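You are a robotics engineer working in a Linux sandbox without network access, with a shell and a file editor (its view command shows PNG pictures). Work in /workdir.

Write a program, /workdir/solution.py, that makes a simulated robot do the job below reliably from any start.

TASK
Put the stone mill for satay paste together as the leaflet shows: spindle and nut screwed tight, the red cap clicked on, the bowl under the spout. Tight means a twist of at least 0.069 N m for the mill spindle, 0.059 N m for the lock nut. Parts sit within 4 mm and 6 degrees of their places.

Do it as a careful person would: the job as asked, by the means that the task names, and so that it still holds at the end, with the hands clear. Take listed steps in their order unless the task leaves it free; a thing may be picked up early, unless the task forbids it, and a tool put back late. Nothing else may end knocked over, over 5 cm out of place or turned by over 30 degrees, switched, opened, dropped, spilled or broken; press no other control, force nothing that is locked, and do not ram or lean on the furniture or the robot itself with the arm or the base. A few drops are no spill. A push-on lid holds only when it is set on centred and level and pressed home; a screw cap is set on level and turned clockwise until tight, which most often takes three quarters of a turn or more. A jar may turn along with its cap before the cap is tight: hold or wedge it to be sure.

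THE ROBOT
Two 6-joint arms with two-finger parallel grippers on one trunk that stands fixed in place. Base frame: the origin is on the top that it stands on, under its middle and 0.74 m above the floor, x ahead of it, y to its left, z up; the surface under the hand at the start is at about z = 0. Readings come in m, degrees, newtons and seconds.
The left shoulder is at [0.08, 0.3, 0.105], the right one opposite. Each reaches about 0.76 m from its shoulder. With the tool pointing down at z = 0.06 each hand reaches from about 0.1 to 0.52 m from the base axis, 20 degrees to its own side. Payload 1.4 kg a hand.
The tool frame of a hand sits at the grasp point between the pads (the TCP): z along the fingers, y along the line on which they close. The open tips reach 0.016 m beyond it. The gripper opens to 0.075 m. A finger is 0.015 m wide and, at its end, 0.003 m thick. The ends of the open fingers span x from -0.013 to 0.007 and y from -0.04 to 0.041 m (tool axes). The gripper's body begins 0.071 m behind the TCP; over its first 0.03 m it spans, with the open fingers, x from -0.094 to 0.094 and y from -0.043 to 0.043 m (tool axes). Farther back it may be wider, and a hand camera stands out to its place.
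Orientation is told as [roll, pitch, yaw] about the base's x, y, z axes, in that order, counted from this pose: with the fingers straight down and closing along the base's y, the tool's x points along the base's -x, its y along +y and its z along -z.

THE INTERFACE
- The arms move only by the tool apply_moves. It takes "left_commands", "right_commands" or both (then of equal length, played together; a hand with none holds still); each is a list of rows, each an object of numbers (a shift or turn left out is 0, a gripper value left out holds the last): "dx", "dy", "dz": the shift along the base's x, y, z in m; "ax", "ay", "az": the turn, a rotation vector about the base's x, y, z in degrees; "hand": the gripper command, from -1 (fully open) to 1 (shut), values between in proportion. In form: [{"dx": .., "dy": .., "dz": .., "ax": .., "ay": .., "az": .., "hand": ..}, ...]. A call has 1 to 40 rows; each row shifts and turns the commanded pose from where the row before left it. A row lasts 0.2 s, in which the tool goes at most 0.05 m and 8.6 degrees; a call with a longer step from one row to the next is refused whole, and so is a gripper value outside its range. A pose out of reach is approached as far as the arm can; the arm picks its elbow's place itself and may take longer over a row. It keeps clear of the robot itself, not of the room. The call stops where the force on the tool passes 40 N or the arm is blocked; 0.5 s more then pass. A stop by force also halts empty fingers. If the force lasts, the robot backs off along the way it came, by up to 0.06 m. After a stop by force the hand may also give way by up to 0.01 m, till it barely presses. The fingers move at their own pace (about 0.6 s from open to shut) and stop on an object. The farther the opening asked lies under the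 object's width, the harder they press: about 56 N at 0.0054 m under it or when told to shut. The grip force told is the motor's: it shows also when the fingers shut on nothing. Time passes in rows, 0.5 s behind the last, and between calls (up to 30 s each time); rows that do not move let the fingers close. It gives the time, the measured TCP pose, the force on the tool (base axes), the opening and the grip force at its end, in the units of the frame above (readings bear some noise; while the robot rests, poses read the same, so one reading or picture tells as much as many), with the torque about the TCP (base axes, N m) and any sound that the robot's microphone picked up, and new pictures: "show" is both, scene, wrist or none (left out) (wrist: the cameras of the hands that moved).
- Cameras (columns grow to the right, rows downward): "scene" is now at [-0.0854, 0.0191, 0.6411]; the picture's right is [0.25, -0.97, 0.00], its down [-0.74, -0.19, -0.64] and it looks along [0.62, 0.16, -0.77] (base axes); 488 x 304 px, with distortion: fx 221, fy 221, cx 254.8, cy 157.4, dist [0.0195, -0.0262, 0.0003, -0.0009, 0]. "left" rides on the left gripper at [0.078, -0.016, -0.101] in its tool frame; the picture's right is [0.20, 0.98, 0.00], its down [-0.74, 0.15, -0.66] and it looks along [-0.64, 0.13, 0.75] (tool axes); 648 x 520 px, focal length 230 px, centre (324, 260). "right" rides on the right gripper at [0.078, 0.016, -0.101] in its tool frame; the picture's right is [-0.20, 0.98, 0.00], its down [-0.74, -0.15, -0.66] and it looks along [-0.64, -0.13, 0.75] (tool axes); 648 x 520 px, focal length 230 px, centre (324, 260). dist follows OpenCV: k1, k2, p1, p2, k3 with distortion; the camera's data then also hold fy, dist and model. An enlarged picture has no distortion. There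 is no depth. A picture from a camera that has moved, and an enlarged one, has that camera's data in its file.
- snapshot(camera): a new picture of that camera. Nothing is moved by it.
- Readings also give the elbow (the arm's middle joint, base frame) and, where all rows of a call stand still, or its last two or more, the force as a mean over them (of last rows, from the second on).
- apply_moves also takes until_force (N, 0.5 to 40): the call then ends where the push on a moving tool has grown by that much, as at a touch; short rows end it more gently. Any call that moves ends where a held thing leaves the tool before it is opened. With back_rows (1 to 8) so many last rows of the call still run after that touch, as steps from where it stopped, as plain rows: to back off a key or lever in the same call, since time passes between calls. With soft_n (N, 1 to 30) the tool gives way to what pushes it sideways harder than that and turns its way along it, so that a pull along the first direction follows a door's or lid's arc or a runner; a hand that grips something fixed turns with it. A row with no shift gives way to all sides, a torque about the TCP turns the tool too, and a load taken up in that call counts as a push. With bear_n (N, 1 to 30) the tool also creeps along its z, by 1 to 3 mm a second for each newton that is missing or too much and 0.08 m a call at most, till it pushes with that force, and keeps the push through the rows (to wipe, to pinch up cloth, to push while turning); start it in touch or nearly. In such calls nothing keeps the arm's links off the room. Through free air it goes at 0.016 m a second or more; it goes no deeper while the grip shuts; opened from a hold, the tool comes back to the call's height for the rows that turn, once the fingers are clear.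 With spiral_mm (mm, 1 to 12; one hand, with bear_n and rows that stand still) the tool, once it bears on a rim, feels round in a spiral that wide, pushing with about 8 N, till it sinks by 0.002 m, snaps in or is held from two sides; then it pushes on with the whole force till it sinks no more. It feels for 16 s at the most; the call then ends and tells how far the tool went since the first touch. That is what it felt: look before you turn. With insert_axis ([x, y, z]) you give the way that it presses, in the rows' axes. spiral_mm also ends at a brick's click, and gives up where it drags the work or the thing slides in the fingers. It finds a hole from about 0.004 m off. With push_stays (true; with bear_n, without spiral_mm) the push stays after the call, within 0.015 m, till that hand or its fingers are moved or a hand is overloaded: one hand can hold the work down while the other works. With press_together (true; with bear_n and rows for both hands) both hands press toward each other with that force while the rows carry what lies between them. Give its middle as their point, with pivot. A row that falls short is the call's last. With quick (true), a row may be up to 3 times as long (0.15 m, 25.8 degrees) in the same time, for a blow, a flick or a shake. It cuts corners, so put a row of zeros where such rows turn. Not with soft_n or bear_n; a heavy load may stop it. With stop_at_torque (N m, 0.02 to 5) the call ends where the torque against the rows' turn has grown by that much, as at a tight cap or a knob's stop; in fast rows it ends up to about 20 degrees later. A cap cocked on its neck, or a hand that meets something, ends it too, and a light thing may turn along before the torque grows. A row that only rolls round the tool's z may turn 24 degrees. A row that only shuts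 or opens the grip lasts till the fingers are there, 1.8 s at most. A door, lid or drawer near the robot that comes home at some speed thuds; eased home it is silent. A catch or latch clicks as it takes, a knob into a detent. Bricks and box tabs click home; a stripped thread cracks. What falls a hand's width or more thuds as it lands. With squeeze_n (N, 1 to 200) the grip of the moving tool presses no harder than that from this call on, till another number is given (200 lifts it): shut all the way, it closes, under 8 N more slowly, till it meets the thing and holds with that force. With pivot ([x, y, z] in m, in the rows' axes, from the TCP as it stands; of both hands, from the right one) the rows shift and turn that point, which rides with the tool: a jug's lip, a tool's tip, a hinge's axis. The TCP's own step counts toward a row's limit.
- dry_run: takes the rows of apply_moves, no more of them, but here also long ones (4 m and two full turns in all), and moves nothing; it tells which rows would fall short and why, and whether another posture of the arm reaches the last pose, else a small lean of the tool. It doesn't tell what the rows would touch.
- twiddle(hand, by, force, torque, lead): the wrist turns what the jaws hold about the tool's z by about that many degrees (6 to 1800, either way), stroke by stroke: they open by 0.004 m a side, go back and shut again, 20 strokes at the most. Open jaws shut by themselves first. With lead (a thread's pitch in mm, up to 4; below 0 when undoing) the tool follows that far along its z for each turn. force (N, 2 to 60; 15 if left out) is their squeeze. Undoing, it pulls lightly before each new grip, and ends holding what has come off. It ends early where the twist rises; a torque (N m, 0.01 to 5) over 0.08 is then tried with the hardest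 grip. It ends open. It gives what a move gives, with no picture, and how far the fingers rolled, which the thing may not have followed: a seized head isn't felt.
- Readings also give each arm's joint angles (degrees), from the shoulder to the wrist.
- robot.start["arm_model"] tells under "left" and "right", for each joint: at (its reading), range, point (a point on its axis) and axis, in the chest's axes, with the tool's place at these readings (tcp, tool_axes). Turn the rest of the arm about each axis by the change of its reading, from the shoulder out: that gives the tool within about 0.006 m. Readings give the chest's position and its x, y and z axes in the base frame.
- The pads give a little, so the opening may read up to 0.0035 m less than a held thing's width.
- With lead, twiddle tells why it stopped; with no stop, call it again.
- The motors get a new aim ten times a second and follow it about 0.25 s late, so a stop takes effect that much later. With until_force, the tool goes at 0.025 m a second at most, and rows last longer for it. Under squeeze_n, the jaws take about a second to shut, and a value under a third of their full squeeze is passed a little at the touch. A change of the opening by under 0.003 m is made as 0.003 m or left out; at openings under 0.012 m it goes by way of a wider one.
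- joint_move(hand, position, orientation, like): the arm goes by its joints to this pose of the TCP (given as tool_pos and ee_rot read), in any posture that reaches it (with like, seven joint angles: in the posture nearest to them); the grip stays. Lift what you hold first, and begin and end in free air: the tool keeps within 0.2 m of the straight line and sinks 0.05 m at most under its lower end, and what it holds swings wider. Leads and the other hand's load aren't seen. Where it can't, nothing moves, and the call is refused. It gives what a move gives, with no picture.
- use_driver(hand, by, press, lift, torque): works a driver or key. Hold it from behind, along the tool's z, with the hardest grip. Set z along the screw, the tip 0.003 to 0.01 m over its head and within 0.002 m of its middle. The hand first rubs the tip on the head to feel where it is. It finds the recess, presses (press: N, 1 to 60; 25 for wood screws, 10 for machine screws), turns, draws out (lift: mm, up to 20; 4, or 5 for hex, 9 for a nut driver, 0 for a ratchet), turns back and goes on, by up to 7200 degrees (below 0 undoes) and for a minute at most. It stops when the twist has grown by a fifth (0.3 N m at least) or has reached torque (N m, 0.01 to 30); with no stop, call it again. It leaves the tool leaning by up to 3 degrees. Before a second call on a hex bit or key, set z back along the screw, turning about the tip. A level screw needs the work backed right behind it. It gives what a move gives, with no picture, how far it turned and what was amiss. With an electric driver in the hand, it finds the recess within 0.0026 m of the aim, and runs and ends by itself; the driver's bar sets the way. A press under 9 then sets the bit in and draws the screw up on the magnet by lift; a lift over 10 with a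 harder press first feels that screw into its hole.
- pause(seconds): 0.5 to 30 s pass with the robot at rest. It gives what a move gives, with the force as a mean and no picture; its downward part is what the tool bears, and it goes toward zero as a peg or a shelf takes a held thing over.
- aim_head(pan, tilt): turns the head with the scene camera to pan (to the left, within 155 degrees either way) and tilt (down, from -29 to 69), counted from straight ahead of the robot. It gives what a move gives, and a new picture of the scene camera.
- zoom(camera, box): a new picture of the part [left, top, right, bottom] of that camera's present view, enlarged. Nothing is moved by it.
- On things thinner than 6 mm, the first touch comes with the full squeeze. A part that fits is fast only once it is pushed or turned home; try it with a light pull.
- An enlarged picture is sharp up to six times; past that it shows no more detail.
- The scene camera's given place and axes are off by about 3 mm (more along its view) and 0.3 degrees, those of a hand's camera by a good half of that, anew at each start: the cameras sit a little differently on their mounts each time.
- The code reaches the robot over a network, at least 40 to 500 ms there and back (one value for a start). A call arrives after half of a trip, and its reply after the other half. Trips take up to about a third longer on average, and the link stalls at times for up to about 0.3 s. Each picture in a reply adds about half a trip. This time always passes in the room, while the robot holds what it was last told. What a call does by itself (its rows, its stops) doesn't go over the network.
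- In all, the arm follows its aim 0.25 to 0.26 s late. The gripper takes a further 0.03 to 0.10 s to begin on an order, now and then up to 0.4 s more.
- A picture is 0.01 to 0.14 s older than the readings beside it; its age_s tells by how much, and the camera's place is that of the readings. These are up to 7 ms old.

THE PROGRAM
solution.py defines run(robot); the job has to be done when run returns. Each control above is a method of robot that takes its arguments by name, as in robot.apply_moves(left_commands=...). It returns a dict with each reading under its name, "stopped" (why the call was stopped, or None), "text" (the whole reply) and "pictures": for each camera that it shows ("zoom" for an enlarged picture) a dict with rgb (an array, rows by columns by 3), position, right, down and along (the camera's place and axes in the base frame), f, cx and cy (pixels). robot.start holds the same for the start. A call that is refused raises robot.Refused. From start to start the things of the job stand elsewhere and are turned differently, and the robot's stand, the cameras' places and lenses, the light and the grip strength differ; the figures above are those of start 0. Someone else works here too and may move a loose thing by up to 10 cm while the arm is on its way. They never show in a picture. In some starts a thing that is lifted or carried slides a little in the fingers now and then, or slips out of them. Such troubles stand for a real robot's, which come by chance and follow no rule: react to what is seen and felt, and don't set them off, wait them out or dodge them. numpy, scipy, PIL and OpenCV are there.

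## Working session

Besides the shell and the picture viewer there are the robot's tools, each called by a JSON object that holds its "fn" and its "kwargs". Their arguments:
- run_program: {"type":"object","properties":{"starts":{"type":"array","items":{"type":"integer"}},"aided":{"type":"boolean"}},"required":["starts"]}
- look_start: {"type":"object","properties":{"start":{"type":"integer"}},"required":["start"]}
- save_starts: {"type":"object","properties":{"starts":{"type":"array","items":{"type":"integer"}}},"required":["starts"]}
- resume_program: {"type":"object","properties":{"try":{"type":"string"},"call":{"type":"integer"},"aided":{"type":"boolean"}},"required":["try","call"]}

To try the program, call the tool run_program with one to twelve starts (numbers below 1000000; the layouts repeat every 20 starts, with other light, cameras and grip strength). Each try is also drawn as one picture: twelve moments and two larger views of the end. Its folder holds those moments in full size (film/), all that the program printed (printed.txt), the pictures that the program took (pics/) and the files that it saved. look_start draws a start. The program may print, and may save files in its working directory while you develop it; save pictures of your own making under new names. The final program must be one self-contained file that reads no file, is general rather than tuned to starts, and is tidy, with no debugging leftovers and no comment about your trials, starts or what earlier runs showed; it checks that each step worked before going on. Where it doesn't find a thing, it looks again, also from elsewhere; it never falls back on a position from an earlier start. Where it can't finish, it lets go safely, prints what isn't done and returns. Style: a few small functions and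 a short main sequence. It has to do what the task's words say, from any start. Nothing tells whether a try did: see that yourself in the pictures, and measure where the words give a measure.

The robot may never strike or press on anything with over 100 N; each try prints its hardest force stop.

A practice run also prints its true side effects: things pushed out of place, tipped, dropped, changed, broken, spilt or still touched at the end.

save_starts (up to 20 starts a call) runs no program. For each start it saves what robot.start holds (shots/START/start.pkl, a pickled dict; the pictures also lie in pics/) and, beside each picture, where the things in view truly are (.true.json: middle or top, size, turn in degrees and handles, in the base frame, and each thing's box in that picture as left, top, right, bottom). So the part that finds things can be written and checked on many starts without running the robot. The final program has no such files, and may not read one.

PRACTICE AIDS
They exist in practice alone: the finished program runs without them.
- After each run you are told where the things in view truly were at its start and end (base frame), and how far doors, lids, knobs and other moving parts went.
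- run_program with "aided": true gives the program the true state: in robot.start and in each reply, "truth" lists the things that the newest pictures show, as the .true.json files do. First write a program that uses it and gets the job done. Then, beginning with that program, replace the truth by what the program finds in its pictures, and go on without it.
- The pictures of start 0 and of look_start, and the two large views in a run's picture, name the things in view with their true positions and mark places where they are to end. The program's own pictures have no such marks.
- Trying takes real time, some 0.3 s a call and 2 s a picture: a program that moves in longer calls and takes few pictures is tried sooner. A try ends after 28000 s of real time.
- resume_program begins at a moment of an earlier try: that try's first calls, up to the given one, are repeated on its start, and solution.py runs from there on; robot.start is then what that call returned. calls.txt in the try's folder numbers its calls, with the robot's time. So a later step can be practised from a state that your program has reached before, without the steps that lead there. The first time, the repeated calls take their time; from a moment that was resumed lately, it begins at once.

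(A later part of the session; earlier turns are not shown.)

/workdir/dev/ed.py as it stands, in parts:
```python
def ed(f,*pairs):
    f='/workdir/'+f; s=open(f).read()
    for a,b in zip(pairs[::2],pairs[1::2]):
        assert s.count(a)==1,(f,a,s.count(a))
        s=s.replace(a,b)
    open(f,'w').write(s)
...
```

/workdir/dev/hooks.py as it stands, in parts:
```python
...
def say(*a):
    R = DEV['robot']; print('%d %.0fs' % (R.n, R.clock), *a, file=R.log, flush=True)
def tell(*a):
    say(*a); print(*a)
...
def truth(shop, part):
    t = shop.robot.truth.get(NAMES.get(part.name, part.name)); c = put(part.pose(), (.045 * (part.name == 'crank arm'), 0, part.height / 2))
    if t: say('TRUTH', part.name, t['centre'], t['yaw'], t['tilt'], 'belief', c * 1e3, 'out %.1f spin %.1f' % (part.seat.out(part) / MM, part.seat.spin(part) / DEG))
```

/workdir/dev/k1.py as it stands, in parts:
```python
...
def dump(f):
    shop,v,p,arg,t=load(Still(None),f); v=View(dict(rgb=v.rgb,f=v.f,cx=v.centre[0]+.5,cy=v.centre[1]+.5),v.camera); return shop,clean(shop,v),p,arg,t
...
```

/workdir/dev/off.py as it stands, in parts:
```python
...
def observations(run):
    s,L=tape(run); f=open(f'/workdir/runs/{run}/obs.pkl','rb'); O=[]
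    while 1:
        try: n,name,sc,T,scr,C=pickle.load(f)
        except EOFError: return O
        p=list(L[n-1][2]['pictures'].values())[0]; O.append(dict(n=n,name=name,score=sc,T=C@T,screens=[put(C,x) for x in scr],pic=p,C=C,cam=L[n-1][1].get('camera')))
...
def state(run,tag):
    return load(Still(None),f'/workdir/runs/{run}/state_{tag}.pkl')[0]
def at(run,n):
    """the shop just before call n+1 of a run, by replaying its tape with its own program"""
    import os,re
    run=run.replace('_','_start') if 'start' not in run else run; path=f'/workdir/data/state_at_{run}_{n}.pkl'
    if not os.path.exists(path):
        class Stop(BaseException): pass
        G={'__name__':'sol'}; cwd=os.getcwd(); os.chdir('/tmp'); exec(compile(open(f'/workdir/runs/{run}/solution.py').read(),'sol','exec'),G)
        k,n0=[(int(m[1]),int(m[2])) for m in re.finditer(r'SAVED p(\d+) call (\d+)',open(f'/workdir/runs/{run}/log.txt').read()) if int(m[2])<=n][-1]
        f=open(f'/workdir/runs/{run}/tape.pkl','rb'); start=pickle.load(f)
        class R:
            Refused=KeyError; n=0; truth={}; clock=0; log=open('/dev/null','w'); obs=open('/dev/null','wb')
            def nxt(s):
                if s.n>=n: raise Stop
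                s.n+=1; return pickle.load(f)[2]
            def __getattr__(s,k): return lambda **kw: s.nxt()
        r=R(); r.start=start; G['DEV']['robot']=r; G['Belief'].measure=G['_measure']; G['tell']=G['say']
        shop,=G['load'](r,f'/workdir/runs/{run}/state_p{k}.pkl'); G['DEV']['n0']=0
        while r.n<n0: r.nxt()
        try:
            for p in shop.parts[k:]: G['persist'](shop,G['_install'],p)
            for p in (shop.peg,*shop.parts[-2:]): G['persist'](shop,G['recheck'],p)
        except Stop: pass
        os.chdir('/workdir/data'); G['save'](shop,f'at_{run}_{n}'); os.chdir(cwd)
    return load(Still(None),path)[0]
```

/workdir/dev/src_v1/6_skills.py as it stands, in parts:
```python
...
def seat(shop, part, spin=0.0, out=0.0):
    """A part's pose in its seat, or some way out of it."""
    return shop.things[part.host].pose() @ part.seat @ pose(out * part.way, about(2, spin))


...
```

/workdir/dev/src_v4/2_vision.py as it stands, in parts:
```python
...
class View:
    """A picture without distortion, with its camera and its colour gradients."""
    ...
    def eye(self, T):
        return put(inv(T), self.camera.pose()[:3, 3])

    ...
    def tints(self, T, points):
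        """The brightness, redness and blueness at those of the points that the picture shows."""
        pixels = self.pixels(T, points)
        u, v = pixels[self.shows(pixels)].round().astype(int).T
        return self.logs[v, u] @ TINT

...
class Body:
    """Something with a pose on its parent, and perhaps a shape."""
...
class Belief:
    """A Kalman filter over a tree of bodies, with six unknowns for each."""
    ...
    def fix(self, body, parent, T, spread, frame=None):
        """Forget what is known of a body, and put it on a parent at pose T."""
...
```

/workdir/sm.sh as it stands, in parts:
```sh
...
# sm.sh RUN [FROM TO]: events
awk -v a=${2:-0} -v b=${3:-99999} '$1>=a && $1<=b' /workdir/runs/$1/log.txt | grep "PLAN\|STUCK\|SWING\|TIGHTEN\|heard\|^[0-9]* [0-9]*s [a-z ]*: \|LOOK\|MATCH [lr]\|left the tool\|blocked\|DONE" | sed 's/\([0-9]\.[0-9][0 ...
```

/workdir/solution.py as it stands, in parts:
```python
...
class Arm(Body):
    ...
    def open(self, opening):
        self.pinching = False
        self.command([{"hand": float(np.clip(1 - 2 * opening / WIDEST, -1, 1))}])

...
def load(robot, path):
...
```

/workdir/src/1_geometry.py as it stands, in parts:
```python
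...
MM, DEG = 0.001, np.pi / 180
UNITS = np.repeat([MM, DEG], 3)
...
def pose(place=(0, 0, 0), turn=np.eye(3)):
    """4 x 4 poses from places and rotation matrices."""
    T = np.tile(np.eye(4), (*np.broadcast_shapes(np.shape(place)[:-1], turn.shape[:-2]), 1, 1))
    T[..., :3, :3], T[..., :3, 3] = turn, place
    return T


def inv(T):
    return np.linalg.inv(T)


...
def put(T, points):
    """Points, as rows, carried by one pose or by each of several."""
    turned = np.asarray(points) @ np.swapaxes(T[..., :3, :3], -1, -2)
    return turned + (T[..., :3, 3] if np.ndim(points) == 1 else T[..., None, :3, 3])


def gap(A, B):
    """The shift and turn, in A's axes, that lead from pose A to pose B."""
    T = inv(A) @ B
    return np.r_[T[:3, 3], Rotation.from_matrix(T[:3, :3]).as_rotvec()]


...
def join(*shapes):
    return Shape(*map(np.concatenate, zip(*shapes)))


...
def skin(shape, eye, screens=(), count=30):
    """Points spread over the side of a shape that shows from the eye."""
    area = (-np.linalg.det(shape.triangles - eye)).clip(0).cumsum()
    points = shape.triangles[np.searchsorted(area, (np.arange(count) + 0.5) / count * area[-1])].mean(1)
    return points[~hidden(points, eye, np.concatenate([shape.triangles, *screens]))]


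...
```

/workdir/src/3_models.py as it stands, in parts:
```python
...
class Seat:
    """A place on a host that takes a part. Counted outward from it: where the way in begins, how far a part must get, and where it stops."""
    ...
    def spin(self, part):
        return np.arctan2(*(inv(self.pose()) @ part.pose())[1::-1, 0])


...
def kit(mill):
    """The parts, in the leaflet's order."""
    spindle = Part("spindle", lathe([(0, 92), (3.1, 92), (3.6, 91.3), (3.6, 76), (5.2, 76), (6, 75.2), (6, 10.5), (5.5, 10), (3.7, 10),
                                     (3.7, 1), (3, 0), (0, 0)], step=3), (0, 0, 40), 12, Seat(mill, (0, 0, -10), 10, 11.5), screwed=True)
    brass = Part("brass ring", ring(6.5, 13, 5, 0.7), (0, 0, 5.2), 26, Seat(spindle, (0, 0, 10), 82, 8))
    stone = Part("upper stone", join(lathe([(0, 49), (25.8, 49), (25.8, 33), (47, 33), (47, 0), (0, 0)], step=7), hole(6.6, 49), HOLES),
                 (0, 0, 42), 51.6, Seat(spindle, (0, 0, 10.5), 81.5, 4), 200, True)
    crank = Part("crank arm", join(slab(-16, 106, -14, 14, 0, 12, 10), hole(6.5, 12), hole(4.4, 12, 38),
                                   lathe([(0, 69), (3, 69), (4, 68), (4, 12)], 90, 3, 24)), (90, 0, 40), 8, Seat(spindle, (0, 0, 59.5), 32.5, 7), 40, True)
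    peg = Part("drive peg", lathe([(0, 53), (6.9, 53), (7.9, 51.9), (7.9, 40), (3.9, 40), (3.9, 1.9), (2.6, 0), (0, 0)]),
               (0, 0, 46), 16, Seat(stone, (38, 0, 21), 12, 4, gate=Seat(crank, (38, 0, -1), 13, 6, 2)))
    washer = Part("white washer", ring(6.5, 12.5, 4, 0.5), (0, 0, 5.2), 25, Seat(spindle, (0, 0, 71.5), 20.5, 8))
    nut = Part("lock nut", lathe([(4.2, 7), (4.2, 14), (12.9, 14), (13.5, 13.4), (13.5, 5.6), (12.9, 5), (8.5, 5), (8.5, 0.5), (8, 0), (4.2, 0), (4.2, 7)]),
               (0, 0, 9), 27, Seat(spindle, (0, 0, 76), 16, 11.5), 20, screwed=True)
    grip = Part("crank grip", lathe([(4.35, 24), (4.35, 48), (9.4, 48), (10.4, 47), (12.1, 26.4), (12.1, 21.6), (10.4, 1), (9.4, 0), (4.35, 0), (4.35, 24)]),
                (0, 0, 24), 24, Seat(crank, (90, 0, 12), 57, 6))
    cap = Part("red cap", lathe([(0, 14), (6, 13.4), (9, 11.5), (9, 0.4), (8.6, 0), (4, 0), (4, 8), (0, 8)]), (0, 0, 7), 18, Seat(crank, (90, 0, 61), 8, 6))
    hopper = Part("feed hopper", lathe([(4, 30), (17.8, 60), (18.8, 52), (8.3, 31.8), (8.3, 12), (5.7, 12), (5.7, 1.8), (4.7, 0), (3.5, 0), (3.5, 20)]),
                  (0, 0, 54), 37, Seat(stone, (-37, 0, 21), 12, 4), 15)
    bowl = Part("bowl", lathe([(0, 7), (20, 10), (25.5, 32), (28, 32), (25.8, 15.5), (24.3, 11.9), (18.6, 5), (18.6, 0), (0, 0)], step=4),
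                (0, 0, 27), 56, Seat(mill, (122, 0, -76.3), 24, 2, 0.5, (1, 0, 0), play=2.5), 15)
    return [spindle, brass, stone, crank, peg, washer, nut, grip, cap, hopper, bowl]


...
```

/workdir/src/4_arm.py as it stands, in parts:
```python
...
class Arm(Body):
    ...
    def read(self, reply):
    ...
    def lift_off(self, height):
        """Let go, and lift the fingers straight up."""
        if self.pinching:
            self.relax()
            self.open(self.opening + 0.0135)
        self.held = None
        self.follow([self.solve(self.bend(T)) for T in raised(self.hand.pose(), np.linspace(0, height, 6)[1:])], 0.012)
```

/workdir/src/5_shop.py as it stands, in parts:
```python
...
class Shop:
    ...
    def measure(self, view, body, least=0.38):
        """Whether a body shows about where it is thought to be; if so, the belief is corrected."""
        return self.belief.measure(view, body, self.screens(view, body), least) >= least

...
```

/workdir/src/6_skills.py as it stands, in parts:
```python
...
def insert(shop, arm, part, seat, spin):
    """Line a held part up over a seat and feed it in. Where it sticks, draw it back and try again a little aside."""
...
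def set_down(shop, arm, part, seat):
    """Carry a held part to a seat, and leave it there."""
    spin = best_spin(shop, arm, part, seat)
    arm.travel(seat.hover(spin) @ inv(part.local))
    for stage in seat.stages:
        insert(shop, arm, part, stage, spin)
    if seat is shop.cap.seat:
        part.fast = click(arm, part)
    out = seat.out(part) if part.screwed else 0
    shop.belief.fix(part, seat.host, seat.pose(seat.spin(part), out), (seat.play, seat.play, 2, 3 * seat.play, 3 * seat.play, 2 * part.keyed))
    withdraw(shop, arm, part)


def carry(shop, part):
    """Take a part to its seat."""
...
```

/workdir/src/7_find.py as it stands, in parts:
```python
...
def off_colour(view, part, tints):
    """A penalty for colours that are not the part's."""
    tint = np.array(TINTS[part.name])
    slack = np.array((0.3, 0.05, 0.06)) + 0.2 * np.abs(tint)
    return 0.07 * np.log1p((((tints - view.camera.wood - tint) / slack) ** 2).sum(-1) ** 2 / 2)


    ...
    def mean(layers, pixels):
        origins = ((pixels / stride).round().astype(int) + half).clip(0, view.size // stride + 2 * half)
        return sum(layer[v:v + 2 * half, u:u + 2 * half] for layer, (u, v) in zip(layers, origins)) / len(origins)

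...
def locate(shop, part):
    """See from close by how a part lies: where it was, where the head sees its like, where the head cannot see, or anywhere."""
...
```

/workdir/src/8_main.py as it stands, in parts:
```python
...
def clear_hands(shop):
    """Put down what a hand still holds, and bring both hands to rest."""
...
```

```bash
cd /workdir && for p in "64 1745 1760" "36 1143 1183" "32 1226 1237" "32 1470 1481" "62 1398 1410"; do set -- $p; echo "== $1"; awk -v a=$2 -v b=$3 '$1>=a && $1<=b' runs/024_start$1/log.txt | grep "feed\|TRUTH\|see .* bowl" | sed 's/\([0-9]\.[0-9][0-9][0-9]\)[0-9]*/\1/g; s/  */ /g' | cut -c1-130; done; cat dev/pics.py
```

```text
== 64
1745 2679s TRUTH bowl [0.416, -0.121, 0.042] -45.0 1 belief [ 414.86 -124. 42.4 ] out 23.1 spin 150.0
1746 2680s feed 21.717 1.606 [ 0.42 -0.73 0.5 -0.46 -0.23 0.14]
1747 2682s feed 19.254 2.122 [ 0.18 -0.32 1.18 -0.3 -0.12 -0.03]
1748 2683s feed 15.607 1.622 [ 0.02 -0.03 0.67 0.1 -0.22 -0.19]
1749 2684s feed 13.591 2.793 [ 0.25 -0.43 0.36 0.16 -0.21 -0.01]
1750 2685s feed 10.213 2.393 [ 0.43 -0.74 0.8 -0.16 -0.01 0.3 ]
1751 2686s feed 9.834 4.995 [ 0.4 -0.69 0.7 0.06 0.09 -0.29]
1752 2688s feed 8.844 6.877 [ 0.53 -0.93 0.58 -0.02 0.18 -0.67]
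1753 2689s feed 7.336 8.156 [ 0.66 -1.14 0.96 -0.27 0.18 -0.69]
1754 2690s feed 5.644 9.154 [ 0.68 -1.19 1.13 -0.58 0.18 -0.58]
1755 2691s feed 4.119 10.455 [ 0.8 -1.38 1.23 -0.62 -0.02 -0.06]
1756 2692s feed 0.784 10.287 [ 1.18 -2.05 2.05 -0.26 -0.42 -0.1 ]
1757 2694s feed -7.194 4.556 [ 0.92 -1.6 1.72 -0.3 -0.91 1.01]
1760 2694s see right f700 bowl 0.34 [0. 0. 0. 0. 0. 0.] MISS
1760 2694s see right f700 bowl 0.84 [-5.8 -0.08 1.05 -0.09 10.34 0.05] 
1760 2694s see scene f1117 bowl 0.70 [ 0.2 0.08 -0.07 0. 0.07 -0.01] 
1760 2694s TRUTH bowl [0.416, -0.095, 0.042] -44.0 10 belief [416.1 -98.65 41.67] out 0.3 spin 150.7
== 36
1143 1780s TRUTH bowl [0.413, -0.12, 0.041] 129.0 1 belief [ 413.15 -125.23 41.16] out 25.1 spin 99.7
1144 1781s feed 22.289 0.182 [ 0.73 -0.13 0.87 -0. -0.14 0.04]
1145 1782s feed 18.958 -0.106 [ 1.01 -0.18 1.52 0.01 -0.36 -0.1 ]
1146 1784s feed 16.714 0.626 [ 0.72 -0.13 0.9 -0.03 -0.25 0.18]
1147 1785s feed 13.820 0.831 [ 0.64 -0.11 0.68 0.17 -0.22 0.03]
1148 1786s feed 10.415 0.539 [-0.07 0.01 0.93 0.15 -0.27 0.25]
1149 1787s feed 6.912 0.044 [-0.14 0.03 0.88 -0.01 0.08 -0.21]
1150 1788s feed 4.139 0.240 [ 0.85 -0.15 0.88 -0.07 -0.19 -0.12]
1151 1789s feed 0.345 0.490 [ 1.89 -0.33 1.63 0.05 -0.42 -0.18]
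1154 1789s see right f700 bowl 0.64 [-2.39 -2.79 0.34 -3.9 3.28 -0.01] 
1154 1789s see scene f1093 bowl 0.66 [-0.17 -0.19 0.09 0.16 -0.12 -0.02] 
1154 1789s TRUTH bowl [0.416, -0.098, 0.041] 129.0 5 belief [ 413.38 -103.06 40.98] out 4.1 spin 99.6
1160 1794s see right f700 bowl 0.70 [ 0.92 1.14 -0.1 1.61 -1.35 0. ] 
1160 1794s see scene f1093 bowl 0.72 [-0.22 -0.24 0.06 0.05 -0.05 -0.02] 
1166 1800s see right f700 bowl 0.68 [ 0.64 0.79 0.46 2.08 -1.84 0.01] 
1166 1800s see scene f1094 bowl 0.62 [ 0.03 0.05 -0.02 -0. -0.01 -0. ] 
1171 1803s see right f700 bowl 0.67 [-0.78 -0.95 0.37 -0.83 0.61 -0.01] 
1171 1803s see scene f1094 bowl 0.63 [-0.06 0.03 -0.04 0. -0. -0.01] 
1173 1806s TRUTH bowl [0.416, -0.119, 0.04] 129.0 1 belief [ 413.64 -123.96 40.78] out 23.8 spin 99.9
1174 1807s feed 22.807 1.967 [ 0.99 -0.17 1.88 -0.03 -0.29 -0.01]
1175 1808s feed 18.722 1.076 [ 1. -0.18 1.32 0.24 -0.48 0. ]
1176 1809s feed 14.814 0.243 [ 0.75 -0.13 1.81 0.07 -0.25 0.27]
1177 1810s feed 12.529 1.095 [ 1.58 -0.28 2.32 0.28 -0.22 -0.17]
1178 1811s feed 8.092 -0.040 [ 2.87 -0.51 3.98 0.36 -0.97 -0.18]
1179 1812s feed 2.580 -2.276 [ 4.77 -0.84 4.64 0.21 -1.53 0.3 ]
1180 1814s feed -1.382 -2.604 [ 4.81 -0.85 4.32 -0.04 -1.24 0.47]
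1183 1814s see right f700 bowl 0.29 [ 0. 0. -0. 0. 0. 0.] MISS
1183 1814s see right f700 bowl 0.26 [ 0. 0. -0. 0. 0. 0.] MISS
1183 1814s see right f700 bowl 0.29 [ 0. 0. -0. 0. 0. 0.] MISS
1183 1814s see right f700 bowl 0.30 [ 0. 0. -0. 0. 0. 0.] MISS
1183 1814s see scene f1093 bowl 0.45 [ 0.51 0.71 -0.3 0.13 -0.11 -0. ] 
1183 1814s TRUTH bowl [0.418, -0.101, 0.046] 133.0 28 belief [418.4 -98.21 43.61] out -1.9 spin 100.4
== 32
1226 1723s TRUTH bowl [0.414, -0.07, 0.041] 158.0 1 belief [410.02 -74.64 40.89] out 24.9 spin 140.0
1227 1724s feed 21.487 -0.326 [ 0.58 -0.69 0.91 -0.3 -0.36 0.2 ]
1228 1725s feed 19.531 0.764 [ 0.5 -0.6 0.86 -0.3 -0.24 0.09]
1229 1726s feed 16.022 0.270 [ 0.08 -0.09 0.8 0.01 -0.05 -0.16]
1230 1727s feed 14.149 1.382 [ 0.03 -0.03 0.75 -0.13 -0.06 -0.22]
1231 1728s feed 10.365 0.712 [ 0.45 -0.54 0.91 0.05 -0.13 0.11]
1232 1729s feed 8.900 2.327 [ 0.53 -0.63 1.14 -0.05 -0.13 -0.26]
1233 1730s feed 4.440 1.034 [ 1.59 -1.89 2.66 -0.04 -0.32 -0.17]
1234 1731s feed -2.255 -1.168 [ 2.91 -3.47 4.43 -0.68 -1.34 -0.01]
1237 1731s see right f700 bowl 0.20 [ 0. 0. 0. -0. -0. -0.] MISS
1237 1731s see right f700 bowl 0.29 [ 0. 0. 0. -0. -0. -0.] MISS
1237 1731s see right f700 bowl 0.20 [ 0. 0. 0. -0. -0. -0.] MISS
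1237 1731s see right f700 bowl 0.30 [ 0. 0. 0. -0. -0. -0.] MISS
1237 1731s see scene f1313 bowl 0.00 [ 0. 0. 0. 0. 0. -0.] MISS
== 32
1470 2058s TRUTH bowl [0.414, -0.07, 0.04] 91.0 2 belief [409.17 -73.65 40.36] out 24.2 spin -110.2
1471 2059s feed 21.306 0.407 [-2.11 -0.77 1.41 -0.5 0.45 -0.28]
1472 2060s feed 19.390 1.444 [-1.47 -0.54 1.26 -0.07 0.56 -0.01]
1473 2061s feed 15.672 0.642 [-1.87 -0.68 1.39 -0.05 0.54 0.07]
1474 2062s feed 12.690 0.956 [-0.86 -0.31 1.66 -0.32 -0.13 -0.07]
1475 2063s feed 10.459 1.920 [-1.54 -0.56 1.98 -0.27 0.18 -0.08]
1476 2064s feed 7.685 2.364 [-2.42 -0.88 2.65 -0.49 0.6 -0.38]
1477 2065s feed 3.398 1.434 [-4.16 -1.51 3.98 -0.68 0.68 -0.17]
1478 2066s feed -2.027 0.309 [-5.25 -1.91 4.6 -0.86 1.43 -0.28]
1481 2066s see right f700 bowl 0.46 [-0.03 -0.55 0.15 -0.38 0.08 0.01] 
1481 2066s see scene f1313 bowl 0.00 [-0. 0. 0. 0. 0. 0.] MISS
1481 2066s TRUTH bowl [0.418, -0.051, 0.045] 93.0 22 belief [416.33 -48.23 44.04] out -1.5 spin -110.5
== 62
1398 2617s TRUTH bowl [0.363, -0.17, 0.041] 123.0 1 belief [ 359.32 -171.28 41.04] out 23.6 spin 120.2
1399 2619s feed 22.552 1.933 [ 0.58 -0.33 0.62 -0.11 -0.11 -0.19]
1400 2620s feed 19.766 2.246 [ 0.38 -0.22 0.73 0.07 -0.21 -0.06]
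1401 2622s feed 15.850 1.570 [-0.5 0.29 0.67 0.51 0.01 0.03]
1402 2623s feed 12.902 1.647 [-0.82 0.47 0.47 0.3 0.5 -0.43]
1403 2624s feed 10.362 2.101 [-0.96 0.56 0.62 0.16 0.32 0.06]
1404 2626s feed 6.600 1.422 [-0.79 0.45 0.7 0.2 0.03 0.08]
1405 2628s feed 5.176 3.042 [-0.89 0.51 0.46 0.11 0.13 -0.14]
1406 2629s feed 1.256 2.101 [-0.91 0.52 0.12 0.14 0.29 0.01]
1407 2630s feed -1.165 1.871 [-0.34 0.2 0.35 -0.13 -0.02 0.27]
1410 2630s see right f700 bowl 0.54 [-0.03 -0.31 0.16 -0.42 0.07 0. ] 
1410 2630s see scene f1258 bowl 0.56 [-0.07 0.12 -0.21 0.05 -0.02 -0.02] 
1410 2630s TRUTH bowl [0.364, -0.147, 0.039] 123.0 1 belief [ 359.47 -146.63 39.54] out -0.9 spin 120.2
from off import *
# pics.py cols RUN:n ... the overlay (or raw picture) nearest at or before call n
ims=[];T={}
for a in sys.argv[2:]:
    r,n=a.split(':'); raw=n.endswith('r'); r=r.replace('_','_start'); n=int(n.rstrip('r'))
    if not raw:
        while not os.path.exists(f:=f'/workdir/runs/{r}/ov_{n:04d}.jpg'): n-=1
        im=cv2.imread(f)[...,::-1].copy()
    else:
        if r not in T: T[r]=tape(r)[1]
        while not T[r][n-1][2].get('pictures'): n-=1
        k,p=list(T[r][n-1][2]['pictures'].items())[0]; im=(255*(p['rgb']/255)**.7).astype('u1')
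        if p['down'][2]>0: im=im[::-1,::-1].copy()
    W=min(520,1500//int(sys.argv[1])); im=cv2.resize(im,(W,int(W*im.shape[0]/im.shape[1])),interpolation=cv2.INTER_AREA)
    cv2.putText(im,'%s:%d'%(a.split(':')[0],n),(3,18),0,.6,(255,255,0),2); ims.append(im)
tile(ims,int(sys.argv[1]))
```

```bash
cd /workdir; grep -h -o 'Part("bowl".*' dev/src_v*/3_models.py | head; grep -h -A1 'bowl = Part' dev/src_v*/3_models.py runs/023_start*/solution.py | grep Seat | sort | uniq -c; python3 - <<'E'
import json,glob
t=json.load(open(glob.glob('/workdir/shots/0/*scene*.true.json')[0])) if glob.glob('/workdir/shots/0/*scene*.true.json') else json.load(open(glob.glob('/workdir/shots/0/pics/*scene*.true.json')[0]))
for x in (t if isinstance(t,list) else t.get('things',t)): 
    if 'bowl' in str(x) or 'base' in str(x): print(x)
E
for d in runs/02[23]_start*; do echo $d $(awk '/SAVED p10/{f=1} f' $d/log.txt | grep -E "TRUTH bowl|bowl:|STUCK" | sed 's/belief.*//; s/^[0-9]* [0-9]*s//; s/TRUTH bowl//' | tr '\n' ' '); done | cut -c1-330
```

```text
Part("bowl", lathe([(0, 7), (20, 10), (25.7, 32), (28, 32), (26.4, 16), (24.5, 12), (18.7, 5), (18.7, 0), (0, 0)], step=4),
Part("bowl", lathe([(0, 7), (20, 10), (25.5, 32), (28, 32), (25.8, 15.5), (24.3, 11.9), (18.6, 5), (18.6, 0), (0, 0)], step=4),
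Part("bowl", lathe([(0, 7), (20, 10), (25.5, 32), (28, 32), (25.8, 15.5), (24.3, 11.9), (18.6, 5), (18.6, 0), (0, 0)], step=4),
Part("bowl", lathe([(0, 7), (20, 10), (25.5, 32), (28, 32), (25.8, 15.5), (24.3, 11.9), (18.6, 5), (18.6, 0), (0, 0)], step=4),
     13                 (0, 0, 27), 56, Seat(mill, (122, 0, -76), 24, 2, 0.5, (1, 0, 0.12)), 15)
{'name': 'small blue bowl', 'centre': [0.506, -0.267, 0.025], 'size': [0.056, 0.056, 0.032], 'yaw': 49.0, 'tilt': 0, 'foot_top_z': [0.009, 0.041], 'box': [365, 153, 383, 168]}
{'name': 'stone mill base', 'centre': [0.414, -0.02, 0.054], 'size': [0.27, 0.17, 0.09], 'yaw': -90.0, 'tilt': 0, 'foot_top_z': [0.009, 0.099], 'box': [258, 135, 340, 199]}
runs/022_start15
runs/023_start40 [0.506, -0.267, 0.025] 49.0 0 [0.413, -0.12, 0.043] 106.0 1 [0.414, -0.096, 0.039] 105.0 0 [0.414, -0.096, 0.039] 105.0 0
runs/023_start42
runs/023_start44 [0.45, -0.323, 0.025] -108.0 0 [0.414, -0.119, 0.046] -44.0 1 [0.418, -0.097, 0.043] -44.0 2 [0.417, -0.098, 0.042] -44.0 8
runs/023_start45
runs/023_start46 [0.4, -0.44, 0.025] 146.0 0 [0.415, -0.171, 0.045] -123.0 1 [0.416, -0.147, 0.039] -124.0 1 [0.416, -0.148, 0.039] -124.0 0
runs/023_start47 [0.41, -0.226, 0.025] -9.0 0 [0.413, -0.022, 0.043] 33.0 1 [0.414, 0.003, 0.039] 33.0 0 [0.414, 0.003, 0.039] 33.0 0
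runs/023_start48 [0.378, -0.247, 0.025] 95.0 0 [0.414, -0.12, 0.043] 105.0 0 [0.414, -0.098, 0.039] 105.0 0 [0.414, -0.098, 0.039] 105.0 0
runs/023_start53
runs/023_start55
runs/023_start57
```

```bash
cd /workdir && cat from.sh dev/t4.py dev/ed.py; grep SAVED runs/024_start36/log.txt | tail -2; cat dev/m7.py dev/m9.py
```

```text
#!/bin/sh
# from.sh RUN PART : build a trial that goes on from a saved part
sed "s/RUN/$1/; s/FROM/$2/g" dev/t4.py > /tmp/t.py && ./build.sh /tmp/t.py && grep "SAVED p$2 " runs/$1/log.txt
_install = install
def install(shop, part):
    if not part.fitted() and not hasattr(part, 'saved'): part.saved = 1; save(shop, 'p%d' % shop.parts.index(part))
    _install(shop, part)
def trial(robot):
    shop, = load(robot, '/workdir/runs/RUN/state_pFROM.pkl')
    for step in [(install, p) for p in shop.parts[FROM:]] + [(recheck, p) for p in (shop.peg, *shop.parts[-2:])]:
        if not persist(shop, *step, tries=5): return tell('GAVE UP', step[1].name)
    tell('DONE', robot.clock, robot.n)
def ed(f,*pairs):
    f='/workdir/'+f; s=open(f).read()
    for a,b in zip(pairs[::2],pairs[1::2]):
        assert s.count(a)==1,(f,a,s.count(a))
        s=s.replace(a,b)
    open(f,'w').write(s)
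def fn(f,name,new):
    """replace a top-level function"""
    import re
    f='/workdir/'+f; s=open(f).read(); m=re.search(r'^def %s\(.*?(?=^\S|\Z)'%name,s,re.S|re.M); 
    a=m.start(); b=re.search(r'^(def |class |# -|[A-Z_]+ = )|\Z',s[a+4:],re.M).start()+a+4
    open(f,'w').write(s[:a]+(new.strip('\n')+'\n\n\n' if new else '')+s[b:])
1039 1642s SAVED p9 call 1039
1097 1717s SAVED p10 call 1097
from off import *
import d2,re
Arm.allows=lambda s,T: True
for run in sys.argv[1:]:
    L=open(f'/workdir/runs/{run}/log.txt').read().split('\n'); out=[]
    for k in range(11):
        try: shop=state(run,'p%d'%k)
        except FileNotFoundError: break
        p=shop.parts[k]
        if not p.placed: continue
        old=[l for l in L if 'PLAN '+p.name in l]
        if not old: continue
        m=re.search(r'(left|right) cost (\S+) lean (\S+)',old[0])
        t=time.time(); c,a,h=plan(shop,p,p.pose(),p.seat)
        if not a: out.append(p.name.split()[-1]+' none'); continue
        g=inv(p.pose())@h
        out.append('%s %s%s/%s>%s%.1f/%.0f b%.1f'%(p.name.split()[-1],m[1][0],m[2],m[3],a.name[0],c,np.arccos(-g[2,2])/DEG,blindness(a,p,g[None])[0]))
    print(run[-2:],*out,sep='; ')
from h4 import *
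Arm.allows=lambda s,T: True
for s in map(int,sys.argv[1:]):
    shop,t,v=setup(s,True); out=[]
    for p in shop.parts:
        if p.placed:
            pts=put(p.pose(),p.shape.points); 
            for dz in np.arange(-8,20,.5)*MM:
                if shop.room(pts+(0,0,dz),p).min()>0: break
            if p.pose()[2,2]>.97: p.local=pose(p.local[:3,3],about(2,np.arctan2(*p.local[1::-1,0])))
            else: p.local=raised(p.local,dz)
            if p.pose()[2,2]>.97: p.local[2,3]=.009 if p is shop.spindle else max(0.0,.009*(shop.room(put(p.pose(),[(0,0,0)])*(1,1,0)+(0,0,.005))[0]<0)) if p.name not in('brass ring','white washer') else .016
    for p in shop.parts:
        if p.placed:
            t0=time.time(); c,a,h=plan(shop,p,p.pose(),p.seat); txt='%s t%.0f %s%.1f'%(p.name.split()[-1],np.arccos(p.pose()[2,2])/DEG,a.name[0] if a else '',c)
            if c>=8:
                r=route(shop,p); txt+=' relay(%s t%.0f: %.1f+%.1f %.0fs)'%(r.place/MM,np.arccos(r.turn[2,2])/DEG,plan(shop,p,p.pose(),r)[0],plan(shop,p,r.pose(),p.seat)[0],time.time()-t0)
            if c>3 or p.pose()[2,2]<.97: out.append(txt)
        seated(shop,p)
    print(s,*out,sep='; ',flush=True)
```

```bash
cd /workdir && python3 - <<'E'
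import sys; sys.path.insert(0,'dev')
from ed import *
ed('src/6_skills.py',"(seat.play, seat.play, 2, 3 * seat.play, 3 * seat.play, 2 * part.keyed)","(seat.play, seat.play, 2, 1.5, 1.5, 2 * part.keyed)")
E
cat > dev/t8.py <<'E'
def trial(robot):
    shop, = load(robot, '/workdir/runs/024_start36/state_p10.pkl')
    b = shop.bowl
    for sq, off in [(40,0),(40,1.8),(40,-1.8),(200,1.8),(200,-1.8),(200,3),(200,-3),(15,1.8)]:
        b.squeeze = sq; b.seat.place[1] = off*MM; b.tried = []; say('CASE', sq, off)
        try:
            clear_hands(shop); locate(shop, b); carry(shop, b)
        except Trouble as t: tell('bowl:', t)
        t = robot.truth['small blue bowl']; tell(sq, off, t['centre'], t['tilt'], robot.truth['stone mill base']['centre'], gap(b.seat.pose(b.seat.spin(b)), b.pose())/UNITS)
E
./build.sh dev/t8.py
```

```text
1710 solution.py
```

{"fn": "resume_program", "kwargs": {"try": "024_start36", "call": 1097, "aided": true}}

```text
start 36: the program ran to its end; ended at 2353 s after 462 calls; force stops 0; side effects: none; picture: runs/028_start36/film.png
truly, at the start (base frame, m): brass bearing ring middle [0.274, 0.185, 0.019], turned -90.0 degrees; upper millstone middle [0.31, 0.374, 0.034], turned -178.0 degrees; crank arm middle [0.275, -0.257, 0.051], turned 81.0 degrees; white washer middle [0.274, 0.12, 0.018], turned -90.0 degrees; crank grip middle [0.471, -0.268, 0.033], turned 106.0 degrees; feed hopper middle [0.379, 0.176, 0.039], turned -144.0 degrees; small blue bowl middle [0.388, -0.279, 0.025], turned 81.0 degrees; mill spindle middle [0.474, 0.345, 0.055], turned -90.0 degrees; lock nut middle [0.324, 0.215, 0.016], turned 83.0 degrees; grip cap middle [0.232, -0.154, 0.016], turned -104.0 degrees; stone mill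 base middle [0.414, -0.02, 0.054], turned -90.0 degrees; stone mill board middle [0.374, -0.015, 0.014], turned -90.0 degrees; stone mill leaflet middle [0.661, -0.069, 0.133], turned -91.0 degrees
truly, at the end (base frame, m): upper millstone middle [0.414, 0.027, 0.124], turned -92.0 degrees; crank arm middle [0.413, -0.02, 0.182], turned -91.0 degrees; drive peg middle [0.413, -0.011, 0.146], turned 114.0 degrees; white washer middle [0.414, 0.025, 0.163], turned 69.0 degrees; crank grip middle [0.412, -0.065, 0.182], turned 148.0 degrees; feed hopper middle [0.415, 0.064, 0.15], turned 172.0 degrees; small blue bowl middle [0.414, -0.098, 0.039], turned 133.0 degrees; mill spindle middle [0.414, 0.026, 0.135], turned -140.0 degrees; lock nut middle [0.414, 0.026, 0.172], turned 87.0 degrees; grip cap middle [0.412, -0.066, 0.214], turned -133.0 degrees
40 0 [0.414, -0.097, 0.039] 0 [0.414, -0.02, 0.054] [-0.19  0.49  1.16  0.71  0.4  -0.  ]
40 1.8 [0.415, -0.098, 0.039] 0 [0.414, -0.02, 0.054] [-0.03  0.93  1.05  0.02 -0.78  0.  ]
40 -1.8 [0.413, -0.098, 0.039] 0 [0.414, -0.02, 0.054] [-1.02 -0.28  1.12  0.73 -0.6   0.  ]
bowl: it does not lie as it did
200 1.8 [0.413, -0.098, 0.039] 0 [0.414, -0.02, 0.054] [-2.69  1.95  0.94  0.37 -0.16  0.  ]
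200 -1.8 [0.413, -0.097, 0.039] 0 [0.414, -0.02, 0.054] [ 0.03 -0.55  1.1   0.74  0.   -0.  ]
200 3 [0.414, -0.096, 0.039] 0 [0.414, -0.019, 0.054] [-0.05  0.48 -1.02  0.46 -0.22  0.  ]
200 -3 [0.413, -0.097, 0.039] 0 [0.414, -0.019, 0.054] [ 1.5  -0.58  1.09  0.66  0.57 -0.  ]
15 1.8 [0.414, -0.098, 0.039] 0 [0.414, -0.019, 0.054] [-1.94 -0.89  1.09  0.94  0.63 -0.01]
```

```bash
cd /workdir && grep "CASE\|feed\|TRUTH bowl\|STUCK\|bowl:\|PLAN" runs/028_start36/log.txt | sed 's/\([0-9]\.[0-9][0-9][0-9]\)[0-9]*/\1/g; s/  */ /g' | awk '/feed/{printf "%.0f/%.0f ", $4,$5; next} {print}' | cut -c1-170
```

```text
0 0s CASE 40 0
5 1732s TRUTH bowl [0.388, -0.279, 0.025] 81.0 0 belief [ 387.13 -281.9 24.61] out 181.9 spin 89.3
7 1732s PLAN bowl right cost 0.9 lean 37 [-20.7 59.01 93.6 9.44 36.34 63.49] seat
36 1769s TRUTH bowl [0.413, -0.12, 0.042] 91.0 1 belief [ 413.84 -123.86 42.07] out 24.1 spin 99.8
22/1 20/1 18/3 15/3 11/3 9/4 5/3 2/2 -0/3 48 1779s TRUTH bowl [0.414, -0.097, 0.039] 91.0 1 belief [413.62 -99.67 39.63] out -0.1 spin 99.9
55 1792s TRUTH bowl [0.414, -0.097, 0.039] 91.0 0 belief [413.34 -99.34 39.81] out -0.4 spin 99.9
55 1792s CASE 40 1.8
60 1806s TRUTH bowl [0.414, -0.097, 0.039] 91.0 0 belief [413.54 -99.62 39.78] out -0.1 spin -140.6
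62 1806s PLAN bowl right cost 0.9 lean 45 [ 6.43 55.1 99.48 19.67 46.51 83.91] seat
95 1848s TRUTH bowl [0.415, -0.121, 0.039] 100.0 0 belief [ 415.08 -123.65 39.42] out 24.1 spin -129.7
23/1 21/2 18/3 15/4 11/3 10/4 5/2 3/3 -1/3 107 1858s TRUTH bowl [0.415, -0.098, 0.039] 100.0 0 belief [ 415.35 -100.09 39.5 ] out 0.7 spin -130.4
114 1871s TRUTH bowl [0.415, -0.098, 0.039] 99.0 0 belief [ 414.84 -100.2 39.73] out 0.7 spin -130.4
114 1871s CASE 40 -1.8
119 1886s TRUTH bowl [0.415, -0.098, 0.039] 99.0 0 belief [ 414.91 -100.62 39.63] out 1.3 spin 176.7
121 1886s PLAN bowl right cost 0.9 lean 45 [ 6.7 48.78 110.18 8.13 45.61 74.1 ] seat
155 1930s TRUTH bowl [0.412, -0.12, 0.04] 103.0 1 belief [ 411.56 -123.16 40.79] out 24.1 spin 180.0
22/1 21/3 17/2 14/2 12/3 8/2 6/4 0/1 166 1938s TRUTH bowl [0.412, -0.098, 0.039] 102.0 1 belief [ 411.8 -100.12 39.64] out 1.3 spin 180.0
173 1951s TRUTH bowl [0.413, -0.098, 0.039] 102.0 0 belief [ 411.93 -100.1 39.82] out 1.0 spin 180.0
173 1951s CASE 200 1.8
178 1966s TRUTH bowl [0.413, -0.098, 0.039] 102.0 0 belief [ 411.82 -100.59 39.81] out 1.6 spin 152.5
180 1966s PLAN bowl right cost 0.9 lean 45 [ 6.43 52.84 103.49 14.31 46.28 79.53] seat
186 1978s bowl: it does not lie as it did
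186 1978s CASE 200 -1.8
193 2011s TRUTH bowl [0.413, -0.098, 0.039] 102.0 0 belief [412.25 -99.99 39.45] out 1.0 spin 151.9
195 2011s PLAN bowl right cost 0.9 lean 45 [ 6.34 52.29 103.7 14.33 47. 79.88] seat
228 2054s TRUTH bowl [0.412, -0.12, 0.041] 111.0 1 belief [ 412.25 -122.78 41.17] out 23.9 spin 160.1
22/1 21/3 18/3 14/3 13/4 9/4 7/5 3/4 -1/4 240 2064s TRUTH bowl [0.412, -0.097, 0.04] 110.0 1 belief [411.86 -98.89 39.67] out 0.3 spin 159.7
247 2077s TRUTH bowl [0.413, -0.097, 0.039] 110.0 0 belief [412.06 -98.89 39.82] out 0.2 spin 159.7
247 2077s CASE 200 3
252 2093s TRUTH bowl [0.413, -0.097, 0.039] 110.0 0 belief [412.22 -99.32 39.77] out 0.7 spin 89.6
254 2093s PLAN bowl right cost 0.9 lean 45 [ 6.52 55.01 99.95 18.78 46.27 83.64] seat
290 2138s TRUTH bowl [0.417, -0.12, 0.043] 111.0 0 belief [ 415.7 -122.57 43. ] out 23.8 spin 90.1
22/1 20/3 17/2 14/3 14/5 14/8 13/10 12/12 301 2147s TRUTH bowl [0.417, -0.111, 0.04] 111.0 1 belief [ 416.68 -113.26 39.65] out 15.1 spin 89.3
301 2147s STUCK bowl 15.140
323 2167s TRUTH bowl [0.417, -0.119, 0.04] 112.0 0 belief [ 416.64 -121.3 40.55] out 22.6 spin 90.0
21/1 18/1 15/1 14/4 8/0 6/1 4/2 -0/3 334 2175s TRUTH bowl [0.415, -0.096, 0.039] 112.0 0 belief [414.56 -98.49 39.49] out -0.0 spin 90.1
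341 2188s TRUTH bowl [0.414, -0.096, 0.039] 112.0 0 belief [415.96 -98.12 37.72] out -0.5 spin 90.1
341 2188s CASE 200 -3
346 2204s TRUTH bowl [0.414, -0.096, 0.039] 112.0 0 belief [413.41 -98.46 39.83] out -0.2 spin 88.2
348 2204s PLAN bowl right cost 0.9 lean 45 [ 6.53 55.97 97.95 21.67 47. 85.57] seat
388 2255s TRUTH bowl [0.411, -0.12, 0.041] 124.0 0 belief [ 410.33 -122.3 41.32] out 23.8 spin 99.9
22/1 21/3 18/4 18/6 14/5 9/3 5/3 4/5 -1/4 400 2264s TRUTH bowl [0.412, -0.097, 0.039] 124.0 1 belief [411.92 -98.92 39.7 ] out 0.5 spin 100.0
407 2277s TRUTH bowl [0.413, -0.097, 0.039] 124.0 0 belief [412.06 -98.84 39.83] out 0.3 spin 100.0
407 2277s CASE 15 1.8
412 2293s TRUTH bowl [0.413, -0.097, 0.039] 124.0 0 belief [412.01 -99.23 39.89] out 0.9 spin 89.5
414 2293s PLAN bowl right cost 0.9 lean 45 [ 6.52 55.09 99.71 18.93 46.48 83.77] seat
443 2330s TRUTH bowl [0.416, -0.121, 0.039] 134.0 1 belief [ 415.01 -122.01 40.25] out 23.8 spin 100.1
23/2 21/3 17/2 12/1 10/2 9/4 7/5 2/2 0/3 455 2340s TRUTH bowl [0.415, -0.098, 0.04] 133.0 1 belief [414.49 -99.64 39.73] out 1.7 spin 99.6
462 2353s TRUTH bowl [0.414, -0.098, 0.039] 133.0 0 belief [413.35 -99.58 39.84] out 1.2 spin 99.6
```

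```bash
cd /workdir && python3 - <<'E'
import sys; sys.path.insert(0,'dev')
from ed import *
ed('src/3_models.py',"(1, 0, 0), play=2.5), 15)","(1, 0, 0), play=2.5))",
 "Seat(spindle, (0, 0, 71.5), 20.5, 8))","Seat(spindle, (0, 0, 71.5), 20.5, 2.8))",
 "Seat(spindle, (0, 0, 59.5), 32.5, 7), 40, True)","Seat(spindle, (0, 0, 59.5), 32.5, 7), 200, True)")
ed('src/4_arm.py',"""            self.open(self.opening + 0.0135)
""","""            for opening in self.opening + np.array((-1.5, 1.5, 13.5)) * MM:
                self.open(max(opening, 12.5 * MM))
""")
E
cat dev/d2.py | head -30
cat > dev/q1.py <<'E'
from off import *
import glob
def test(shop,o,part,T,screens,wood):
    B=Belief(); cam=B.fix(Body('c'),None,o['C'],(.4,.4,.4,.1,.1,.1)); cam.wood=wood; v=View(o['pic'],cam)
    b=B.fix(Body(part.name,part.shape),None,T,(.5,.5,2,1.5,1.5,0)); s=B.measure(v,b,screens,.0); T=b.pose()
    t=v.tints(T,skin(part.shape,v.eye(T),[put(inv(T),x) for x in screens]))
    return s,(off_colour(v,part,t.mean(0)) if len(t)>2 else np.nan)
R=[]
for run in sorted(sum((glob.glob('/workdir/runs/'+a) for a in sys.argv[1:]),[])):
    run=run.split('/')[-1]; O=observations(run); n0={int(a):int(b) for a,b in __import__('re').findall(r'SAVED p(\d+) call (\d+)',open(f'/workdir/runs/{run}/log.txt').read())}
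    for k in range(10):
        if k+1 not in n0: break
        shop=state(run,'p%d'%(k+1)); p,q=shop.parts[k:k+2]; row=[run[-2:],k]
        for head in (False,True):
            o=[o for o in O if o['name']==p.name and o['n']<=n0[k+1] and (o['cam']=='scene')==head][-1]
            cam=shop.head if head else [a.camera for a in shop.arms if a.name==o['cam']][0]; wood=getattr(cam,'wood',shop.head.wood)
            T=o['T']@inv(p.pose())@q.seat.pose()
            row+=[*test(shop,o,p,o['T'],o['screens'],wood),*test(shop,o,q,T,o['screens']+[put(o['T'],p.shape.triangles)],wood)]
        R.append(row)
pickle.dump(R,open('/tmp/q1.pkl','wb'))
for k in range(10):
    print(shop.parts[k].name,'there :',' '.join('%s:%.0f-%.0f/%.0f-%.0f'%(r[0],*(100*np.array(r[2:])[[0,1,4,5]])) for r in R if r[1]==k))
    print(shop.parts[k+1].name,'absent:',' '.join('%.0f-%.0f/%.0f-%.0f'%(*(100*np.array(r[2:])[[2,3,6,7]]),) for r in R if r[1]==k))
E
./build.sh; cd dev; export OMP_NUM_THREADS=1 OPENBLAS_NUM_THREADS=1; time python3 q1.py '024_*'
```

```text
import glob,pickle,sys
from PIL import Image
for _f in sorted(glob.glob('/workdir/src/[1-9]_*.py')): exec(compile(open(_f).read(),_f,'exec'))
np.set_printoptions(precision=2,suppress=True,linewidth=200)
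def fixed(T):
    b=Body(); b.local=T; return b
def V(p): return View(p,fixed(camera_pose(p)))
def D(*s): return np.diag((np.array(s)*UNITS)**2)
def overlay(view,items,k=1,screens=(),text=None,gamma=.7,dot=1):
    im=cv2.resize((255*(view.rgb/255)**gamma).astype('u1'),None,fx=k,fy=k,interpolation=cv2.INTER_CUBIC)
    for n,(shape,T) in enumerate(items):
        for u in view.pixels(T,shape.points[view.outline(shape,T,screens)]):
            cv2.circle(im,tuple(int(x) for x in np.round(((u+.5)*k-.5)*16)),int(dot*12),[(0,255,0),(0,255,255),(255,0,255),(255,255,0)][n%4],-1,cv2.LINE_AA,4)
    if view.camera.pose()[2,1]>0: im=im[::-1,::-1].copy()
    if text: cv2.putText(im,text,(4,16),0,.55,(255,255,0),1,cv2.LINE_AA)
    return im
def tile(ims,cols,out='/tmp/a.png',w=None):
    if w: ims=[cv2.resize(i,(w,int(w*i.shape[0]/i.shape[1])),interpolation=cv2.INTER_AREA) for i in ims]
    H=max(i.shape[0] for i in ims);W=max(i.shape[1] for i in ims)
    M=np.zeros((H*((len(ims)+cols-1)//cols),W*cols,3),'u1')
    for n,i in enumerate(ims): M[n//cols*H:n//cols*H+i.shape[0],n%cols*W:n%cols*W+i.shape[1]]=i
    Image.fromarray(M).save(out)
def survey_data(s):
    f=glob.glob(f'/workdir/runs/00[78]_start{s}/log.pkl')[-1]; log=pickle.load(open(f,'rb')); truth={}
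    for t,r in log[:18]:
        for x in r.get('truth',[]): truth[x['name']]=x
    return [r['pictures']['zoom'] for t,r in log if t=='survey'],truth
def defaults(make):
    import inspect
    return {k:p.default for k,p in inspect.signature(make).parameters.items() if p.default is not inspect._empty}
1627 solution.py
spindle there : 30:79-21/74-27 31:71-29/78-28 32:55-34/73-28 34:73-29/70-26 36:66-28/80-25 39:69-33/75-26 62:72-19/60-27 64:66-29/70-27 65:72-28/73-27 73:78-40/68-28 75:72-28/70-27 77:79-28/75-27
brass ring absent: 25-46/58-47 0-nan/67-47 30-47/55-47 25-47/46-46 24-46/63-46 38-47/57-46 37-42/60-47 30-46/53-47 36-46/58-46 20-49/49-47 32-46/66-46 25-46/60-46
brass ring there : 30:80-10/89-2 31:88-11/90-2 32:85-3/84-2 34:81-7/86-1 36:82-3/89-2 39:86-6/89-0 62:86-0/87-2 64:83-1/91-1 65:79-5/91-2 73:82-8/87-0 75:85-7/88-2 77:83-4/88-1
upper stone absent: 20-10/31-2 17-2/36-2 22-1/26-4 18-0/28-0 20-0/32-0 29-1/31-2 26-0/26-3 20-4/36-1 17-13/31-1 22-1/30-0 23-3/28-2 21-3/29-2
upper stone there : 30:62-0/80-0 31:63-2/84-0 32:64-1/77-2 34:62-0/74-0 36:53-0/85-0 39:64-0/81-0 62:58-4/78-0 64:61-0/83-2 65:62-2/80-1 73:67-5/73-2 75:60-3/78-0 77:66-0/77-0
crank arm absent: 23-28/21-37 21-25/25-35 30-31/21-33 26-31/21-30 15-23/29-32 16-25/24-32 15-25/27-34 17-12/30-35 18-29/24-36 35-30/28-27 16-23/34-23 17-28/21-30
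crank arm there : 30:82-15/83-9 31:76-8/77-7 32:76-1/81-10 34:74-12/79-9 36:75-3/81-8 62:78-6/77-6 64:80-13/83-7 65:80-8/84-11 73:80-3/79-7 75:80-6/81-7
drive peg absent: 23-35/37-39 19-35/36-38 34-38/38-36 24-39/33-35 36-34/37-31 33-33/37-33 15-38/40-40 21-30/37-32 34-36/43-38 29-36/40-32
drive peg there : 30:90-15/69-4 31:84-10/74-6 32:73-29/81-1 34:81-26/64-6 36:85-21/66-5 62:80-14/56-5 64:91-15/71-6 65:88-30/71-3 73:90-28/81-3 75:88-0/74-7
white washer absent: 32-31/40-45 42-24/40-45 37-5/57-47 51-18/38-45 35-15/51-45 53-10/41-45 0-nan/36-46 48-8/37-44 55-9/35-47 59-41/52-46
white washer there : 30:80-4/84-1 31:58-2/82-1 32:73-2/88-1 34:51-24/41-45 36:71-5/86-1 62:63-7/83-1 64:72-2/90-2 65:86-1/88-1 73:74-6/86-1 75:78-4/78-1
lock nut absent: 36-24/45-13 46-12/46-7 49-11/44-11 30-10/34-37 29-12/41-5 57-8/41-3 49-11/47-5 36-4/52-13 40-7/43-10 63-6/44-1
lock nut there : 30:74-5/72-1 31:78-3/73-2 32:62-1/75-2 34:66-1/86-2 36:53-0/77-1 62:70-1/75-0 64:65-1/73-1 73:69-2/75-2 75:81-3/77-1
crank grip absent: 28-38/32-45 45-43/27-45 21-40/36-31 36-43/26-42 8-41/14-39 28-43/24-34 31-42/40-42 12-39/35-39 39-44/23-43
crank grip there : 30:76-9/74-1 31:70-3/75-0 32:79-2/78-3 34:66-3/66-0 36:73-7/75-0 62:81-0/71-0 64:84-1/77-1 73:84-0/75-3 75:81-6/76-0
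red cap absent: 39-34/35-31 31-38/40-32 33-36/35-34 19-32/36-31 35-35/45-32 20-33/33-31 30-36/44-35 40-36/35-35 18-36/46-34
red cap there : 30:68-10/77-4 31:74-9/77-6 32:71-3/67-6 34:63-13/78-4 36:70-7/70-2 62:68-6/74-3 64:63-23/78-5 73:77-10/72-5 75:66-7/79-4
feed hopper absent: 10-45/34-45 8-47/23-47 43-37/26-44 11-39/30-43 13-44/36-44 9-46/20-47 0-nan/17-47 7-47/25-44 23-42/26-42
feed hopper there : 30:87-1/93-1 31:84-2/93-0 32:82-0/86-0 34:85-0/91-0 36:85-0/87-0 62:88-3/89-7 64:84-1/90-0 73:86-2/90-0 75:89-1/91-1
bowl absent: 17-nan/20-43 10-31/18-41 10-24/15-38 23-nan/16-41 13-24/16-41 21-21/16-39 8-24/15-39 21-nan/17-38 5-nan/17-39
real	1m1.329s
user	0m50.749s
sys	0m2.994s
```

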